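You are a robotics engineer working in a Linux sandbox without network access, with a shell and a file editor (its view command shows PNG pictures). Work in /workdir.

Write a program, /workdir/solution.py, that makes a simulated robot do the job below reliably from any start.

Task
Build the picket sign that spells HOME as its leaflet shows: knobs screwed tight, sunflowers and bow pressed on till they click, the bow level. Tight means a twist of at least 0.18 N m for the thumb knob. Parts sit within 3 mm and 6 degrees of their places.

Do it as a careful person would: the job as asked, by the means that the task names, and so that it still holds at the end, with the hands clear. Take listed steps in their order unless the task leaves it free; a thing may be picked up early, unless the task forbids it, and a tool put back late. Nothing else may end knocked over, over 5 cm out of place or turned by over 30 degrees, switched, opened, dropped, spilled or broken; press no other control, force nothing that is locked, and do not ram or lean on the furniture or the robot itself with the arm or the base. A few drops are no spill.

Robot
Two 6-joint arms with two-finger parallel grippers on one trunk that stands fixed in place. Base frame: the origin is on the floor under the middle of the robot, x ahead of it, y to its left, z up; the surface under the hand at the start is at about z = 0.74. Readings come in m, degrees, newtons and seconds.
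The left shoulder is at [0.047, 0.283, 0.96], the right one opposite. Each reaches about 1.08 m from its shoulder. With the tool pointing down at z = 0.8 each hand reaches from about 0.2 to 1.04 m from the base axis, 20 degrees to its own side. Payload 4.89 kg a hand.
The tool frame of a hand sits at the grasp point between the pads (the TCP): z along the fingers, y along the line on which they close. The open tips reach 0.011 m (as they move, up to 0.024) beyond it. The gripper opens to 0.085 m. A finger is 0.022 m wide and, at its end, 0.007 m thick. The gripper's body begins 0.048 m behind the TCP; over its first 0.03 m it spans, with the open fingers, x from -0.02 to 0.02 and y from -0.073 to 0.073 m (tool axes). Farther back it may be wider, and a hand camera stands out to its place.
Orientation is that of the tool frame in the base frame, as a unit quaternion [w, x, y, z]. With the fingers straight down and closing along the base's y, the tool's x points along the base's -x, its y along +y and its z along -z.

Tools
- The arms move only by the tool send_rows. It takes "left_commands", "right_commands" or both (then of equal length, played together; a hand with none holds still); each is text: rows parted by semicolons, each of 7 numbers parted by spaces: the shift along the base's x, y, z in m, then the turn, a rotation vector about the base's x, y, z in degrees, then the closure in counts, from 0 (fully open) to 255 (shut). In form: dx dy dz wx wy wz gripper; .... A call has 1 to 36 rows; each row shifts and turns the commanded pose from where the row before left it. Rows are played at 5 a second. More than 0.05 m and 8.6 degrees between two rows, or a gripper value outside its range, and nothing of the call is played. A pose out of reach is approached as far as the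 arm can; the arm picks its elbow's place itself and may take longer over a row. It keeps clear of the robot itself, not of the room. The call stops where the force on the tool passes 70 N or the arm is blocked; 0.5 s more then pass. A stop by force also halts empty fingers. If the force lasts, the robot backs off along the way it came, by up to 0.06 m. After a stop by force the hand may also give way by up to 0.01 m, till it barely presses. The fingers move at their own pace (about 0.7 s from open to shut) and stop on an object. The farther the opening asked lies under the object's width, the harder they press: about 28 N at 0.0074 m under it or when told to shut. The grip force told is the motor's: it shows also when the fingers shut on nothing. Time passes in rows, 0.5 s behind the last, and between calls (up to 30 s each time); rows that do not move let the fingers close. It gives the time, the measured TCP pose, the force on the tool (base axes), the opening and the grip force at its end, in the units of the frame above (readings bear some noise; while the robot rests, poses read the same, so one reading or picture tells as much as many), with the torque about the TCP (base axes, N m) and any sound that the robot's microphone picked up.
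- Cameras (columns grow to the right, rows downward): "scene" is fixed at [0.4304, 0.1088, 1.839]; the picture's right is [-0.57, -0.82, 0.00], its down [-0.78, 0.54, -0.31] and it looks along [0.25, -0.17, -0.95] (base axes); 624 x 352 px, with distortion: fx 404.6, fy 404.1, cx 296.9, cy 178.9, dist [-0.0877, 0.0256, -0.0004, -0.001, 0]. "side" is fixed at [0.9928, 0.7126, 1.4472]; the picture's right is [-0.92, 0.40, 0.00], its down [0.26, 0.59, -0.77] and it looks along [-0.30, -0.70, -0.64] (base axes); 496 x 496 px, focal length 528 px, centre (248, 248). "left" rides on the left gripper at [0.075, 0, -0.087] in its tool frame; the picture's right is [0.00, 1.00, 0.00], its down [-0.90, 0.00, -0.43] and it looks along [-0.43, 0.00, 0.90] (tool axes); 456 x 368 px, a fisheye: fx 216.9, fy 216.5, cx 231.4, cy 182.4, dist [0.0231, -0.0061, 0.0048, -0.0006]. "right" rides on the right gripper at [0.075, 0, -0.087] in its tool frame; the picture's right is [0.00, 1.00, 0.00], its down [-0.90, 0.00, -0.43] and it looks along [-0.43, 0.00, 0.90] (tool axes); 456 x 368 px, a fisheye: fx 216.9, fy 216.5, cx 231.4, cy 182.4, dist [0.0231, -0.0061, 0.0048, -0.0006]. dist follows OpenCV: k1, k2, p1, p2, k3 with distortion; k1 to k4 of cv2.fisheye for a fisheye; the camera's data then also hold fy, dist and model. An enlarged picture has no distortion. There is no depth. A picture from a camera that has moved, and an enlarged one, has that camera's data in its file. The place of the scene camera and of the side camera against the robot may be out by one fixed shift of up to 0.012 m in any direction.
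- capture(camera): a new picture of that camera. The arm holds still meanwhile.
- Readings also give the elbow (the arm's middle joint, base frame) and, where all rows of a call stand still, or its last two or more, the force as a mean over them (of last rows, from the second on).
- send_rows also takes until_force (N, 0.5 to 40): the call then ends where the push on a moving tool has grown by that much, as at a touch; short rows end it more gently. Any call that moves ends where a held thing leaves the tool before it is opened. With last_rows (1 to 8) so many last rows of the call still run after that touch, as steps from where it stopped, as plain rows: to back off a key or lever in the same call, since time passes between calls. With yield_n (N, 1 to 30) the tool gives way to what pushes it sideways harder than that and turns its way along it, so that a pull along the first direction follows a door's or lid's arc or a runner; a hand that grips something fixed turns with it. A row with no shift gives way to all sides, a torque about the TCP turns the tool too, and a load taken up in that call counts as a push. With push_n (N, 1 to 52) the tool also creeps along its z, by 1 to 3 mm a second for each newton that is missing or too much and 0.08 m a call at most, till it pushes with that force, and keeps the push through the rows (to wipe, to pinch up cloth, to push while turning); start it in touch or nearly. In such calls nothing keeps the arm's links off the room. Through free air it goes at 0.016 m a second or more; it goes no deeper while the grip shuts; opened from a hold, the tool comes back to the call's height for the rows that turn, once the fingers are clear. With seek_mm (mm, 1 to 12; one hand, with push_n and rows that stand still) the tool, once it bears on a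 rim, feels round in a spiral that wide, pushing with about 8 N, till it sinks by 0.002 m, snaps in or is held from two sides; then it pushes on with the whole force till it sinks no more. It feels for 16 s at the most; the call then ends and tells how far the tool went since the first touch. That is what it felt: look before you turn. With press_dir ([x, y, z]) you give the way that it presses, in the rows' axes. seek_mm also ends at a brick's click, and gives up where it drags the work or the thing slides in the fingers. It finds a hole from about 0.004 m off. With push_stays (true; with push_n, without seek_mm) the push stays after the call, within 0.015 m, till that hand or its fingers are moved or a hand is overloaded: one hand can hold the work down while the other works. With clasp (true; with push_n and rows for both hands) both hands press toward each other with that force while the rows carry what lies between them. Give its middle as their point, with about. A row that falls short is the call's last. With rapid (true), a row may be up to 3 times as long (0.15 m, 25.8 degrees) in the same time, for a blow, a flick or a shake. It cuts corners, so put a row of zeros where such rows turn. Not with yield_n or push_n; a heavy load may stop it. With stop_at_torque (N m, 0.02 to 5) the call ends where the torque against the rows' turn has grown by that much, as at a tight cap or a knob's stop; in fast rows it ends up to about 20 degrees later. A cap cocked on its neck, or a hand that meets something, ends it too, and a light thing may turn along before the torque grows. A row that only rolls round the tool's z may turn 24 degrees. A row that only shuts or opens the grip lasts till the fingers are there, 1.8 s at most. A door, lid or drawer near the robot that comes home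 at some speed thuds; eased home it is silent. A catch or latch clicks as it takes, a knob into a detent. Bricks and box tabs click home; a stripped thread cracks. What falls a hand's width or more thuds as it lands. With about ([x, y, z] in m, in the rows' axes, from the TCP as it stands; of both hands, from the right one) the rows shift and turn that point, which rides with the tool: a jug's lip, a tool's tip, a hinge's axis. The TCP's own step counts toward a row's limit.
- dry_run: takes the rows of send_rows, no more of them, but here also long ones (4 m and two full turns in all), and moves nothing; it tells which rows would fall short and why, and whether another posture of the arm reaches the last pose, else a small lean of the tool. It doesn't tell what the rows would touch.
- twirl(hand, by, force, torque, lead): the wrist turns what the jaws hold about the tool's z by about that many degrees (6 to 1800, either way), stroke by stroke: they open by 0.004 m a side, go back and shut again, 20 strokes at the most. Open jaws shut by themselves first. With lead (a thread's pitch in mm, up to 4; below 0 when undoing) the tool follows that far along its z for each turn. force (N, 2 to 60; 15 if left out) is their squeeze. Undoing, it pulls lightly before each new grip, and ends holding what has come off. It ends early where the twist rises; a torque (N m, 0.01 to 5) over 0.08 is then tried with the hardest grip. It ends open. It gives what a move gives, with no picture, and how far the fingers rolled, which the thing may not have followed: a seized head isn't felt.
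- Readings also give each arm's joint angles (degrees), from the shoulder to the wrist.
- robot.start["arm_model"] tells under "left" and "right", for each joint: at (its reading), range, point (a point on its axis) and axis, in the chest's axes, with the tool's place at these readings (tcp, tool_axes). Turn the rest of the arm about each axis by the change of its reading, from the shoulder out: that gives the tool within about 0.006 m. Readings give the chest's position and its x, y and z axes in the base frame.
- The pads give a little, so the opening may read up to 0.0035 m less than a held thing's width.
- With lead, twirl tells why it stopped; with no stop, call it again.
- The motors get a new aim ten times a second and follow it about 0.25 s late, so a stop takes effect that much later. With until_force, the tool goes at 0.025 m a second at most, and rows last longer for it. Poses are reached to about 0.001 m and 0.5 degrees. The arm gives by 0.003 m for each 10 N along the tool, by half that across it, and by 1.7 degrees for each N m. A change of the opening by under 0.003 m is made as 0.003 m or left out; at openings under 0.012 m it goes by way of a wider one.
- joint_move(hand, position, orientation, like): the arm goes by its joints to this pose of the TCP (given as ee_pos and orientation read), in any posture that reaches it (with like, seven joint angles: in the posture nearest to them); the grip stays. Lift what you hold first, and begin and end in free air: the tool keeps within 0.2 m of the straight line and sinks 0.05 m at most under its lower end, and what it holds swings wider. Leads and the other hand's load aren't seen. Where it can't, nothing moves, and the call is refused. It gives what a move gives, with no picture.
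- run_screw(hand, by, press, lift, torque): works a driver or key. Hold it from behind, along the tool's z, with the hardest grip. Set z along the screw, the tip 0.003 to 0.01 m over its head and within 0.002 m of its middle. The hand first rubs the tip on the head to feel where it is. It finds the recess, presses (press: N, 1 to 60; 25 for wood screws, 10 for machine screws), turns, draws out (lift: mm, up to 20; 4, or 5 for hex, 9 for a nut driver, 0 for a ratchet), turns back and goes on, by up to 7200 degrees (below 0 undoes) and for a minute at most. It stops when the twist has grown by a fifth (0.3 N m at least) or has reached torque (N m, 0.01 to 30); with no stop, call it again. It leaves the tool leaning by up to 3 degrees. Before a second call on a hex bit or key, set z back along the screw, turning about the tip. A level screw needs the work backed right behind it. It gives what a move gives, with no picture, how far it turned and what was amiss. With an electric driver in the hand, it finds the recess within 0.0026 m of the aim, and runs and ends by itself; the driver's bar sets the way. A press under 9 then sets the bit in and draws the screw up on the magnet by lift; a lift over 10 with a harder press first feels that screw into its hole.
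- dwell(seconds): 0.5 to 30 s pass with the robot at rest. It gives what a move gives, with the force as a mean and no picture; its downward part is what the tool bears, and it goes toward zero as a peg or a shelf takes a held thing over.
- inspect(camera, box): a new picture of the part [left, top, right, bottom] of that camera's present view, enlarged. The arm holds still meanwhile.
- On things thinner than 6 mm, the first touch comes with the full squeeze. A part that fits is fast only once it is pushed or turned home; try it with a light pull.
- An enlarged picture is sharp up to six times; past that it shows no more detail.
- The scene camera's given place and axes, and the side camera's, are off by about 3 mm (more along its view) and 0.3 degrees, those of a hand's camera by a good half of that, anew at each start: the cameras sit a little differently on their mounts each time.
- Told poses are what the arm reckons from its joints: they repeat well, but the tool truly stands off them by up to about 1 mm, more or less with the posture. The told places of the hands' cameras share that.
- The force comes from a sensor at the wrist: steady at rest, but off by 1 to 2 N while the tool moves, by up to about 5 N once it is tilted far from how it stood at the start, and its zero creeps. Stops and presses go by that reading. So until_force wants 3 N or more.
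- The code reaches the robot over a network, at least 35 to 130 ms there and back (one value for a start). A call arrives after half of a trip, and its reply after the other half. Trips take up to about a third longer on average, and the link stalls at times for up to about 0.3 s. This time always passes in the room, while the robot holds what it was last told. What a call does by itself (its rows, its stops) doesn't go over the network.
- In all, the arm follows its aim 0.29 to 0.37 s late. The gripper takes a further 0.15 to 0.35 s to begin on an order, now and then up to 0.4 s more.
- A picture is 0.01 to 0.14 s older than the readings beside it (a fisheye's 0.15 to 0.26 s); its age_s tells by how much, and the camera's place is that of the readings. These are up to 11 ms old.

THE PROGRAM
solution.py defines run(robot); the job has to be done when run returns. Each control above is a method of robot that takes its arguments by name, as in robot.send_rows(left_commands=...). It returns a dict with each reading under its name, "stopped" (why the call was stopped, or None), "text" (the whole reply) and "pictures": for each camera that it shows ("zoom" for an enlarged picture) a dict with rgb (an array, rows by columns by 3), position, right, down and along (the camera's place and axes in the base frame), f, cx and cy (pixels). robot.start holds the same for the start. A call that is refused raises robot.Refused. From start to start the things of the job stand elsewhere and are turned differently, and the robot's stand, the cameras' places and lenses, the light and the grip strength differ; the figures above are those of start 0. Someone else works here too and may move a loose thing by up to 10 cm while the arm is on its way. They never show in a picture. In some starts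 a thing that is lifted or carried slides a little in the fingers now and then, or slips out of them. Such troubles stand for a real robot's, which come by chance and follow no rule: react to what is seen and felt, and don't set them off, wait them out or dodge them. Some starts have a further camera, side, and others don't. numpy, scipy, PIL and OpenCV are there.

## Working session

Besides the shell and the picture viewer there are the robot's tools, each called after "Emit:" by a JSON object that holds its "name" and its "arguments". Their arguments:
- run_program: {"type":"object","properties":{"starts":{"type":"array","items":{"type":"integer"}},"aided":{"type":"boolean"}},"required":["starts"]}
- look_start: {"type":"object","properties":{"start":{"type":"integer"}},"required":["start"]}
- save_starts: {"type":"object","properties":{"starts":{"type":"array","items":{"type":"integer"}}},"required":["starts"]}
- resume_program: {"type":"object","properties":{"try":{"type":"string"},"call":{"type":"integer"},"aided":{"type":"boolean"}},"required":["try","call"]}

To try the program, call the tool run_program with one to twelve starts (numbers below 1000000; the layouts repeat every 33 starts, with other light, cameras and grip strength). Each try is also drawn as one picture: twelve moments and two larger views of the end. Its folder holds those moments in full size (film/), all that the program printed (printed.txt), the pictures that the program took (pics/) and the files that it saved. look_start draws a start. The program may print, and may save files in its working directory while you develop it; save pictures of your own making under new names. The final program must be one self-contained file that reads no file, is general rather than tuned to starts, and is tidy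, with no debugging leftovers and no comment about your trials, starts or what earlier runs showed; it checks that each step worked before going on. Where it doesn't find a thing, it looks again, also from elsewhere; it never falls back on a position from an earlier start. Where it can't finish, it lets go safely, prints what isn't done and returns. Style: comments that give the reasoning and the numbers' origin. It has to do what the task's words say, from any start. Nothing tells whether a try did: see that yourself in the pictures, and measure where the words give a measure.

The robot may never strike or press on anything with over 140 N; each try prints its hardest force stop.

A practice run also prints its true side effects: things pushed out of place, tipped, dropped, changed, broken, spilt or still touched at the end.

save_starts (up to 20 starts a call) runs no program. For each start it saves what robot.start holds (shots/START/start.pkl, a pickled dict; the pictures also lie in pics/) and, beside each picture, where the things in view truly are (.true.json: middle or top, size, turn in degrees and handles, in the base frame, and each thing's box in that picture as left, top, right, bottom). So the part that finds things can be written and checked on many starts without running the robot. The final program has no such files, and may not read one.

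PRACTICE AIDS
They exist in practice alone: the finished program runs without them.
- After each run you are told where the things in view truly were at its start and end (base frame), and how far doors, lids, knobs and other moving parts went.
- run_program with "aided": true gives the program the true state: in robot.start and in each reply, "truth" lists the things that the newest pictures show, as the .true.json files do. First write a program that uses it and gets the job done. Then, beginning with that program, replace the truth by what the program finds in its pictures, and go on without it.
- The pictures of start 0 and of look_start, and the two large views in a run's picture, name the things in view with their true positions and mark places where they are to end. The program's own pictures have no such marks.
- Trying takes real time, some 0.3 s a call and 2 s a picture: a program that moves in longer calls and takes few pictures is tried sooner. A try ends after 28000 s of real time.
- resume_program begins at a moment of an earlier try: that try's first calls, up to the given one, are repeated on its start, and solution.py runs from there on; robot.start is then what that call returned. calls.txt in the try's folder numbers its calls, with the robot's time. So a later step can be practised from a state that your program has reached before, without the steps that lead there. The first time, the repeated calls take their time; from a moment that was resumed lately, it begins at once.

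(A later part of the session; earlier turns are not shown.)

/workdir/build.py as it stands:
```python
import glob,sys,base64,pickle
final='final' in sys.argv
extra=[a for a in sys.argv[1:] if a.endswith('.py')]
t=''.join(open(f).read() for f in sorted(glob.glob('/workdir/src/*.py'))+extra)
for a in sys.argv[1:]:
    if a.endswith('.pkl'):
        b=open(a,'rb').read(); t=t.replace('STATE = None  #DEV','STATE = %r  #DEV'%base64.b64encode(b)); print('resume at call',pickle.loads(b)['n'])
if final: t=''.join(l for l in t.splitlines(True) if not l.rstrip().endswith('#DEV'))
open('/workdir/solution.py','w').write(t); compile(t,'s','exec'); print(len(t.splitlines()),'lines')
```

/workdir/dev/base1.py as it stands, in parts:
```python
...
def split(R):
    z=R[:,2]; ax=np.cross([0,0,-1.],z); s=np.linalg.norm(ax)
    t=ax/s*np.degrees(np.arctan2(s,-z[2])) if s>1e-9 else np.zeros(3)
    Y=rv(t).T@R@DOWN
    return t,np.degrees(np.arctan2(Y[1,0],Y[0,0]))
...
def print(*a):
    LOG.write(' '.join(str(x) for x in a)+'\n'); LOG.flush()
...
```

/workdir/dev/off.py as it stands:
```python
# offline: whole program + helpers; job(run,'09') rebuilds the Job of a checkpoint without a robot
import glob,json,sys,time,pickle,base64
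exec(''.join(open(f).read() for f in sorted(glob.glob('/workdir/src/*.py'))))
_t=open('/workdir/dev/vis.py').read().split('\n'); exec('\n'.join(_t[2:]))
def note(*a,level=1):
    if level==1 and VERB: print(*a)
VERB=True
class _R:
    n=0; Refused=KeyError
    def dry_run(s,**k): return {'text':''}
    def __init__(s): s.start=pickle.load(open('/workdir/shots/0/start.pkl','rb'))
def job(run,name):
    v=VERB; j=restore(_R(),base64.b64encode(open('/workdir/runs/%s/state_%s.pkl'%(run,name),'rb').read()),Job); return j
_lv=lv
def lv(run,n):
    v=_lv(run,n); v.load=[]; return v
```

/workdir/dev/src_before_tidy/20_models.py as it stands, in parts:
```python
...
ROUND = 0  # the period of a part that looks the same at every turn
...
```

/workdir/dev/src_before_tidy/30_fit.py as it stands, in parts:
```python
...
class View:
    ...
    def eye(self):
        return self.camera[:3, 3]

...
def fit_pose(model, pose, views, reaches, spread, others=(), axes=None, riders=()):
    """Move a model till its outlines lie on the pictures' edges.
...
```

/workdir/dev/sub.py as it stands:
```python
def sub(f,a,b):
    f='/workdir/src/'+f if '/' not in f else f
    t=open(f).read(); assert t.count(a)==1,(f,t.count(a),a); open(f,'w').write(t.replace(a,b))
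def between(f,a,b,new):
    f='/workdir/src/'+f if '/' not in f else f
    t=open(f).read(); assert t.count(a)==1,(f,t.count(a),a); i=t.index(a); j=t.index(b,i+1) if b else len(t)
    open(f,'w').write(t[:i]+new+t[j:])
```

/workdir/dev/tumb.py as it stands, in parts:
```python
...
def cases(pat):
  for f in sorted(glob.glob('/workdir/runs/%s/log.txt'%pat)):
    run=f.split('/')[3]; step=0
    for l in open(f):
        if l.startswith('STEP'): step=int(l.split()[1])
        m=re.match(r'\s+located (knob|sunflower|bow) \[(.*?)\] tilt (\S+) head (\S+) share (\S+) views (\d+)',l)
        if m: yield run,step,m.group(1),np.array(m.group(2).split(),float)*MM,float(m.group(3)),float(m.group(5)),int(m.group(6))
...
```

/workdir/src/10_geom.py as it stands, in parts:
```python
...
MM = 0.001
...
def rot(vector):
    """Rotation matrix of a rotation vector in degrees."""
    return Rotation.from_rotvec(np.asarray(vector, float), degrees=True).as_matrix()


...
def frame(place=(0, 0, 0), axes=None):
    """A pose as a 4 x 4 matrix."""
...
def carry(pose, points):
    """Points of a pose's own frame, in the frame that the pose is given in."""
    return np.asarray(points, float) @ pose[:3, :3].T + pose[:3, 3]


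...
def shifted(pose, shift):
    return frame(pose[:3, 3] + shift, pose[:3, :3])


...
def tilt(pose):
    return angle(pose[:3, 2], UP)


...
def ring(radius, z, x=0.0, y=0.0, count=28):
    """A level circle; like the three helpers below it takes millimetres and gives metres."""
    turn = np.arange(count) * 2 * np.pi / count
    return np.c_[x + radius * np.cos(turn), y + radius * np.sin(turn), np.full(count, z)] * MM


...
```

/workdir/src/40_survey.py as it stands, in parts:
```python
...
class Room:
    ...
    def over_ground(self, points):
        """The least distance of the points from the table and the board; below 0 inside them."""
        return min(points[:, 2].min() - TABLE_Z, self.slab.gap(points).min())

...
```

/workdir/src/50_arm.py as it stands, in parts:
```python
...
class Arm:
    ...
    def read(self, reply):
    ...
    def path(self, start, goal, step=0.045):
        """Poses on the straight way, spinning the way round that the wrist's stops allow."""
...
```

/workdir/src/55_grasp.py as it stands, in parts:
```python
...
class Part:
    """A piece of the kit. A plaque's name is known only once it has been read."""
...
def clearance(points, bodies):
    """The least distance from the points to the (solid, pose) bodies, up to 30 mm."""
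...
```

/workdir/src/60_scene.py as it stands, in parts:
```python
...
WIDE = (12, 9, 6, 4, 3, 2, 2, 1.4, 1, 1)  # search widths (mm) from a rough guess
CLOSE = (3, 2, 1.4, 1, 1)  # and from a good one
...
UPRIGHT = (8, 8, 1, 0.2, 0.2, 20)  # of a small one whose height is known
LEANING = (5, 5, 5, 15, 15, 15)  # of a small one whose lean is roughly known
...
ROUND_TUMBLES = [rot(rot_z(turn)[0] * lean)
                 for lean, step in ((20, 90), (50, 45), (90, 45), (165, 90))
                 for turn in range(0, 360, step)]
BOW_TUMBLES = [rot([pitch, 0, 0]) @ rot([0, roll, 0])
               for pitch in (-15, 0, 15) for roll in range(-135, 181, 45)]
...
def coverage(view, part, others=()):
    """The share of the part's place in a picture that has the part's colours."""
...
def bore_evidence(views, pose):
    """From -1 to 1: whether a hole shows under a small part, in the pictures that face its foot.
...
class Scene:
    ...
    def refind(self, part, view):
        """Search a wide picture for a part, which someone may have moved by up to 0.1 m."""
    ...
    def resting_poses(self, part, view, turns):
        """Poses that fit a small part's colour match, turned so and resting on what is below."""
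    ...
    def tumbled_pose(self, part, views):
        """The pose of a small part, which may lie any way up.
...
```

View /workdir/m.png

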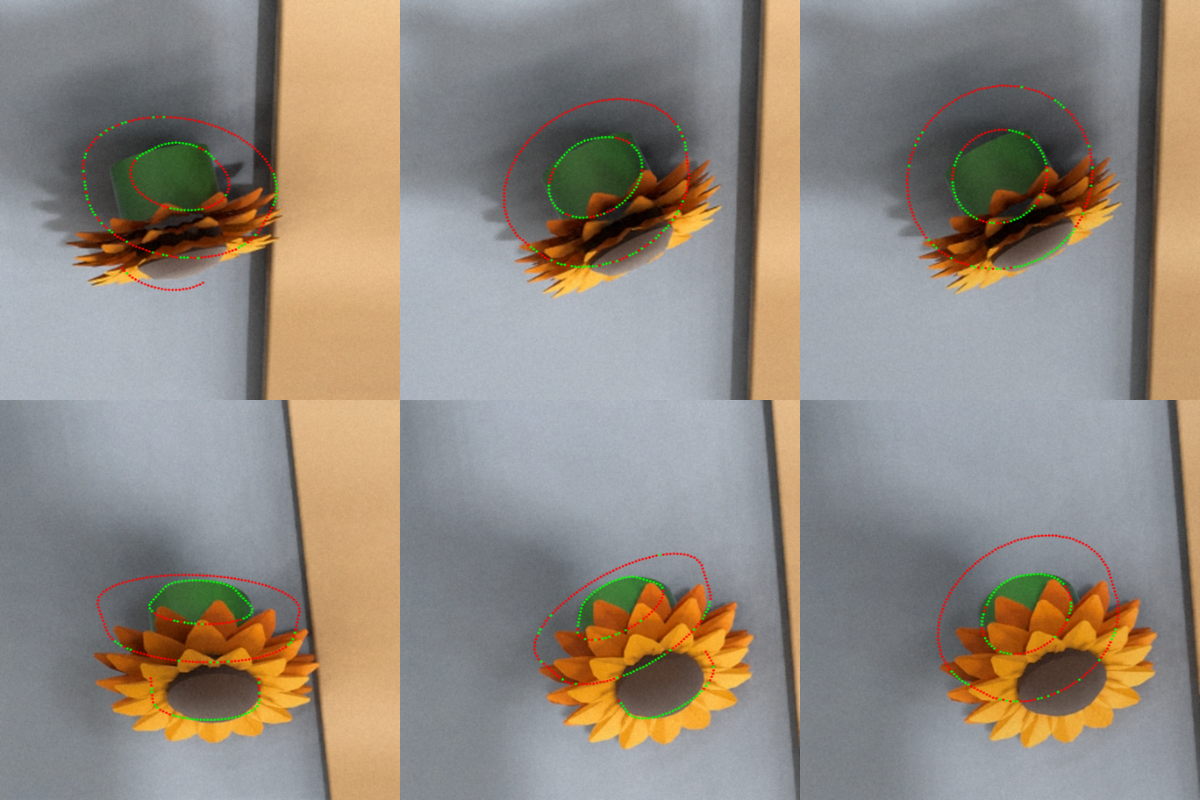

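```bash
cd /workdir && cat dev/redo.py; grep -hE "located (knob|sunflower|bow)" runs/01[5-9]_*/log.txt runs/02*/log.txt | awk '{for(i=1;i<=NF;i++){if($i=="tilt")t=$(i+1); if($i=="share")s=$(i+1)} print $2, (t>10?"tipped":"flat"), int(s*10)/10}' | sort | uniq -c
```

```text
exec(open('/workdir/dev/off.py').read())
import re
def redo(run,step,kind,spot,k=0):
    t=open('/workdir/runs/%s/log.txt'%run).read(); t=t[t.index('STEP %d '%step):]
    l=[l for l in t.split('\n') if 'located' in l][k]; n=int(re.search(r'views (\d+)',l).group(1))
    j=job(run,'%02d'%step); views=[lv(run,n+i) for i in range(3)]
    for a in j.arms: a.bound=min(a.bound,j.room.table[:,1].max()+.1 if a.sense>0 else -j.room.table[:,1].min()-.003)
    if not j.beds:
        j.beds=[(q.kind,q.pose) for q in job(run,'00').loose]; j.room.board=j.room.board-0.003*np.sign(j.room.board-j.room.board.mean(0))
    p=j.next_part(kind,j.place_of(spot))
    j.refind(p,views[0]); p.pose=j.best_pose(p,views,j.first_guesses(p,views[0])).pose
    return j,p,views
def tell(pl,p): print('   ',pl.cost if pl.arm is None else (pl.arm.side,pl.grasp.name,pl.grasp.pitch,'open',pl.opening,'cost %.1f'%pl.cost,'leans %.0f %.0f'%(lean_of(p.pose@pl.grasp.tool),lean_of(pl.goal@pl.grasp.tool)),show(pl.goal)))
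if __name__=='__main__':
  for a in (('015_start1',3,'green picket',(0,-99,0)),('015_start13',3,'green picket',(0,-99,0)),('015_start8',7,'knob',(-62,99,18)),('015_start18',9,'knob',(-62,-99,18)),('015_start8',4,'rail',(62,0,9)),('015_start4',18,'bow',(18,33,34.7))):
    j,p,views=redo(*a); print(a,show(p.pose))
    for turn in ((0,) if p.kind!='bow' else (0,90,-90,180)):
        if turn:
            mid=p.middle; p.pose=frame(mid,rot_z(169)@rot([0,turn,0]))@frame(-p.model.middle); p.pose[2,3]+=0.74-p.corners[:,2].min()
        t=time.time(); tell(j.plan_mounting(p,j.place_of(a[3])),p); t1=time.time(); tell(j.plan_restaging(p,j.place_of(a[3])),p); print('    t %.1f %.1f'%(t1-t,time.time()-t1))
      2 bow flat 0.4
      2 bow flat 0.6
     23 bow flat 0.7
     26 bow flat 0.8
      4 bow flat 0.9
      3 bow tipped 0.5
      4 bow tipped 0.7
      1 bow tipped 0.8
     15 knob flat 0.6
    130 knob flat 0.7
     49 knob flat 0.8
      4 knob tipped 0.6
     22 knob tipped 0.7
      3 sunflower flat 0.5
     12 sunflower flat 0.6
     40 sunflower flat 0.7
    131 sunflower flat 0.8
      1 sunflower tipped 0.4
      3 sunflower tipped 0.5
      1 sunflower tipped 0.7
      8 sunflower tipped 0.8
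```

```bash
cd /workdir && cat > /tmp/e.py <<'EOF'
exec(open('/workdir/dev/sub.py').read())
between('60_scene.py','''    def tumbled_pose(self''',None,'''    def tumbled_pose(self, part, views):
        """The pose of a small part, which may lie any way up.

        Its shadow is as large as itself, so the searches are narrow ones, from many starts.
        """
        model, others = part.model, self.others(part)

        def merit(fit):
            """A pose inside something else hides its outline, so few points make a poor fit."""
            corners = carry(fit.pose, model.corners)
            sunk = -min(self.room.over_ground(corners), clearance(corners, others) + 2 * MM) / MM
            bare = 1 - np.mean([coverage(view, Part(part.kind, fit.pose), others)
                                for view in views[1:]])
            return fit.share * min(1.0, fit.count / 120) - 0.03 * max(0.0, sunk - 1.5) - 0.2 * bare

        def best_from(shifts):
            def starts(turns):
                return [shifted(pose, shift) for shift in shifts
                        for pose in self.resting_poses(part, views[0], turns)]

            upright = max((fit_pose(model, pose, views, WIDE[2:], UPRIGHT, others)
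                           for pose in starts([np.eye(3)])), key=merit)
            fits = [fit_pose(model, pose, views, (6, 4, 3, 2, 2), LEANING, others)
                    for pose in starts(ROUND_TUMBLES if model.period == ROUND else BOW_TUMBLES)]
            # Upside down, a knob or the bow has much the same outline: only the hole tells.
            over = frame(model.middle, rot([0, 180, 0])) @ frame(-model.middle)
            poses = [fit.pose for fit in sorted(fits, key=merit)[-4:]]
            fits = [upright] + [fit_pose(model, pose, views, CLOSE, LEANING, others)
                                for pose in poses + [poses[-1] @ over, upright.pose @ over]]
            note('      poses', ['%.2f@%.0f' % (merit(f) + 0.2 * bore_evidence(views[1:], f.pose) + 0.05 * (f is upright), tilt(f.pose)) for f in fits], 'cover %.2f' % np.mean([coverage(v, Part(part.kind, max(fits, key=merit).pose), others) for v in views[1:]]))  #DEV
            return max(fits, key=lambda fit: merit(fit) + 0.05 * (fit is upright)
                       + 0.2 * bore_evidence(views[1:], fit.pose))

        best = best_from([np.zeros(3)])
        if merit(best) < 0.55:  # the colour match may have been centred on one end of the part
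            best = best_from([np.zeros(3), *ring(9, 0, count=6)])
        return best
''')
EOF
python3 /tmp/e.py; cat > dev/tumble_test.py <<'EOF'
exec(open('/workdir/dev/off.py').read())
import re,os
mode=sys.argv[1]; k,K=int(sys.argv[2]),int(sys.argv[3]); cases=[]
for d in sorted(glob.glob('/workdir/runs/0*')):
    run=os.path.basename(d)
    if run[:3]<'015' or run[:3] in('020','021','022','023') or not os.path.exists(d+'/state_00.pkl'): continue
    step=0
    for l in open(d+'/log.txt'):
        if l.startswith('STEP'): step=int(l.split()[1])
        m=re.match(r'  located (knob|sunflower|bow) \[(.*?)\] tilt (\S+) head \S+ share (\S+) views (\d+)(.*)',l)
        if m and 'NOT' not in m[6]:
            t,s=float(m[3]),float(m[4])
            hard=t>10 or s<0.64
            if hard==(mode=='hard'): cases.append((run,step,m[1],np.array(m[2].split(),float)*MM,t,s,int(m[5])))
if mode!='hard': cases=cases[::6]
for run,step,kind,pos,t,s,n in cases[k::K]:
    L=[]
    def note(*a,level=1): L.append(a)
    j=job(run,'%02d'%step); views=[lv(run,n+i) for i in range(3)]
    c=[p for p in j.loose if p.kind==kind]
    if not c: continue
    part=min(c,key=lambda p:np.linalg.norm(p.middle-pos)); part.pose=frame(pos)
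    if not j.refind(part,views[0]): print(run,n,'no refind'); continue
    t0=time.time(); f=j.tumbled_pose(part,views); P=[a for a in L if 'poses' in a[0]]
    print(run[:11],n,kind[:4],'old %.0f/%.2f'%(t,s),'new %.0f/%.2f'%(tilt(f.pose),f.share),'d %.1f'%(np.linalg.norm(f.pose[:3,3]-pos)*1000),P[-1][-1],'RETRY'*(len(P)>1),'%.0fs'%(time.time()-t0),flush=True)
EOF
export OMP_NUM_THREADS=1 OPENBLAS_NUM_THREADS=1; python3 dev/tumble_test.py hard 0 2 > /tmp/t0 2>&1 & python3 dev/tumble_test.py hard 1 2 > /tmp/t1 2>&1; wait; sort /tmp/t0 /tmp/t1
```

```text
015_start18 126 knob old 17/0.73 new 18/0.73 d 0.3 cover 0.97  1s
015_start4 249 bow old 0/0.48 new 91/0.83 d 9.2 cover 0.89  3s
015_start4 256 bow old 0/0.47 new 89/0.75 d 8.9 cover 0.88  2s
015_start4 277 bow old 14/0.59 new 93/0.84 d 7.0 cover 0.92  9s
015_start4 292 bow old 13/0.57 new 93/0.81 d 6.5 cover 0.91  9s
015_start4 326 bow old 55/0.80 new 55/0.80 d 0.0 cover 0.80  10s
015_start6 108 knob old 49/0.74 new 50/0.74 d 0.2 cover 1.00  3s
015_start8 102 knob old 49/0.78 new 50/0.78 d 0.2 cover 1.00  2s
015_start8 169 sunf old 0/0.57 new 0/0.84 d 10.4 cover 0.52  3s
015_start8 172 sunf old 0/0.56 new 0/0.86 d 10.4 cover 0.48  3s
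015_start8 187 sunf old 22/0.58 new 0/0.83 d 22.1 cover 0.49  3s
016_start7 31 bow old 88/0.77 new 88/0.77 d 0.0 cover 0.71  3s
016_start7 63 knob old 91/0.76 new 90/0.76 d 0.4 cover 0.95  2s
016_start7 80 sunf old 48/0.85 new 48/0.84 d 0.0 cover 0.75  3s
016_start7 97 sunf old 49/0.80 new 49/0.80 d 0.0 cover 0.72  3s
017_start13 128 knob old 49/0.77 new 49/0.77 d 0.0 cover 1.00  2s
017_start13 132 knob old 49/0.75 new 49/0.75 d 0.0 cover 1.00  2s
017_start13 136 knob old 49/0.67 new 49/0.68 d 0.1 cover 1.00  2s
017_start13 140 knob old 49/0.76 new 49/0.76 d 0.0 cover 1.00  2s
017_start13 144 knob old 49/0.76 new 49/0.76 d 0.1 cover 1.00  2s
017_start13 148 knob old 49/0.73 new 50/0.73 d 0.1 cover 1.00  2s
017_start13 152 knob old 49/0.77 new 49/0.77 d 0.1 cover 1.00  2s
017_start13 156 knob old 49/0.68 new 49/0.67 d 0.0 cover 1.00  2s
017_start13 160 knob old 49/0.67 new 49/0.67 d 0.1 cover 1.00  2s
017_start13 164 knob old 49/0.75 new 49/0.75 d 0.1 cover 1.00  2s
017_start13 169 knob old 49/0.73 new 49/0.74 d 0.1 cover 1.00  2s
017_start13 173 knob old 49/0.71 new 49/0.71 d 0.1 cover 1.00  2s
017_start13 177 knob old 49/0.75 new 49/0.75 d 0.1 cover 1.00  2s
017_start13 181 knob old 49/0.78 new 49/0.79 d 0.1 cover 1.00  2s
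017_start18 132 knob old 18/0.75 new 17/0.76 d 0.1 cover 0.99  2s
017_start4 243 bow old 90/0.77 new 91/0.77 d 0.1 cover 0.89  2s
019_start13 116 knob old 49/0.74 new 49/0.74 d 0.0 cover 1.00  2s
019_start13 189 sunf old 0/0.60 new 0/0.62 d 0.1 cover 0.59 RETRY 19s
019_start17 164 sunf old 177/0.83 new 176/0.82 d 0.1 cover 0.96  3s
019_start6 108 knob old 50/0.76 new 50/0.76 d 0.1 cover 1.00  2s
019_start8 108 knob old 49/0.73 new 49/0.73 d 0.0 cover 1.00  2s
024_start35 97 knob old 0/0.62 new 0/0.62 d 0.1 cover 0.97  2s
024_start37 255 bow old 91/0.79 new 91/0.79 d 0.1 cover 0.86  4s
024_start39 102 knob old 50/0.77 new 50/0.77 d 0.1 cover 1.00  2s
024_start41 114 knob old 50/0.69 new 50/0.69 d 0.1 cover 1.00  2s
024_start46 102 knob old 50/0.79 new 50/0.79 d 0.0 cover 1.00  2s
024_start46 181 sunf old 50/0.89 new 50/0.88 d 0.1 cover 0.69  3s
025_start36 90 knob old 0/0.63 new 0/0.63 d 0.1 cover 0.99  2s
025_start40 162 sunf old 49/0.79 new 48/0.79 d 0.1 cover 0.67  3s
025_start42 96 knob old 0/0.63 new 0/0.63 d 0.0 cover 0.98  2s
025_start47 189 sunf old 0/0.61 new 0/0.63 d 0.1 cover 0.65  3s
025_start50 174 sunf old 50/0.85 new 50/0.84 d 0.0 cover 0.69  3s
025_start50 180 sunf old 54/0.48 new 48/0.81 d 12.1 cover 0.66 RETRY 19s
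025_start50 185 sunf old 70/0.53 new 49/0.81 d 14.9 cover 0.66 RETRY 19s
025_start50 189 sunf old 57/0.54 new 49/0.82 d 13.2 cover 0.69 RETRY 20s
025_start51 130 knob old 18/0.70 new 18/0.69 d 0.1 cover 0.99  2s
```

```bash
cd /workdir && cat > /tmp/e.py <<'EOF'
exec(open('/workdir/dev/sub.py').read())
between('60_scene.py','''            bare = 1 - np.mean''','''        def best_from''','''            return fit.share * min(1.0, fit.count / 120) - 0.03 * max(0.0, sunk - 1.5)

''')
sub('60_scene.py',""", 'cover %.2f' % np.mean([coverage(v, Part(part.kind, max(fits, key=merit).pose), others) for v in views[1:]]))  #DEV""",""")  #DEV""")
sub('60_scene.py','''        if merit(best) < 0.55:  # the colour match may have been centred on one end of the part
''','''        if merit(best) < 0.66:  # the colour match may have been centred on one end of the part
''')
sub('/workdir/dev/tumble_test.py',"P[-1][-1],","")
EOF
python3 /tmp/e.py; export OMP_NUM_THREADS=1 OPENBLAS_NUM_THREADS=1; for m in hard easy; do python3 dev/tumble_test.py $m 0 2 > /tmp/t0 2>&1 & python3 dev/tumble_test.py $m 1 2 > /tmp/t1 2>&1; wait; sort /tmp/t0 /tmp/t1 | awk '{n++} /RETRY|no refind|rror/||$9>0.6{print} END{print n" cases"}'; done
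```

```text
015_start4 249 bow old 0/0.48 new 91/0.83 d 9.2  3s
015_start4 256 bow old 0/0.47 new 89/0.75 d 8.9  2s
015_start4 277 bow old 14/0.59 new 93/0.84 d 7.0  10s
015_start4 292 bow old 13/0.57 new 93/0.81 d 6.5  10s
015_start8 169 sunf old 0/0.57 new 0/0.84 d 10.4  2s
015_start8 172 sunf old 0/0.56 new 0/0.86 d 10.4  2s
015_start8 187 sunf old 22/0.58 new 0/0.83 d 22.1  2s
019_start13 189 sunf old 0/0.60 new 0/0.62 d 0.1 RETRY 15s
024_start35 97 knob old 0/0.62 new 0/0.63 d 0.1 RETRY 8s
025_start36 90 knob old 0/0.63 new 0/0.64 d 0.0 RETRY 10s
025_start42 96 knob old 0/0.63 new 0/0.63 d 0.0 RETRY 10s
025_start47 189 sunf old 0/0.61 new 0/0.63 d 0.1 RETRY 15s
025_start50 180 sunf old 54/0.48 new 48/0.81 d 12.1 RETRY 16s
025_start50 185 sunf old 70/0.53 new 49/0.81 d 14.9 RETRY 16s
025_start50 189 sunf old 57/0.54 new 49/0.82 d 13.2 RETRY 16s
51 cases
017_start1 198 sunf old 0/0.81 new 4/0.86 d 1.0  5s
67 cases
```

```bash
cd /workdir && grep -B3 -A12 "views 198" runs/017_start1/log.txt | cut -c1-170; grep -hE "located (knob|sunflower|bow)" runs/02[45]*/log.txt | awk '{for(i=1;i<=NF;i++){if($i=="tilt")t=$(i+1)} if(t>0.7&&t<15)print}'
```

```text
      poses ['0.86@0', '0.85@4', '0.84@3', '0.85@4', '0.85@4', '-0.09@167', '-0.08@163']
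      shows 199 covered 0.51 share 0.96
      shows 200 covered 0.60 share 0.87
  located sunflower [ 514.4 -394.5  749. ] tilt 0.0 head -1.72 share 0.81 views 198 
  plan direct right (0, 37, 0) pitch 0 open 53 cost 0.0 goal [569.5 -10.3 781. ] tilt 0.0 head 0.25
      shows 201 covered 0.68 share 0.94
    refit [ 514.4 -394.7  748.9] tilt 0.1 head -0.06
      shows 202 covered 0.70 share 0.93
    refit [ 514.3 -394.6  749.1] tilt 0.2 head -0.12
    gripped 0.0363 hold [ 0.2  0.9 31. ] tilt 179.6 head -179.99
    in hand 203 shift [-1.09 -0.26 -0.04] turn [-0.   -0.02 -0.  ] share 0.89 w 0.0363
    sign [204] [ 0.51  0.53 -0.03] turn 0.00 share 0.56 298
    in hand 205 shift [ 0.22  0.09 -0.31] turn [ 0.01 -0.02  0.  ] share 0.87 w 0.0363
    host 206 [-0.58 -0.45 -0.  ] share 0.87 52 
    down: height -0.1 off [ 0.19 -0.24] force [-2.5 -0.5 -1.5] True snap
    press: sunk 0.0 force [-2.5 -0.5 -1.5] snap
  located sunflower [ 514.6 -393.6  749.3] tilt 4.2 head -8.09 share 0.85 views 191 
  located sunflower [ 515.1 -394.4  749.2] tilt 3.4 head -1.62 share 0.88 views 194 
```

```bash
cd /workdir && python3 build.py && df -h /workdir | tail -1 && du -sh runs
```

```text
2311 lines
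/dev/vda        252G   10G   72G  13% /
8.5G	runs
```

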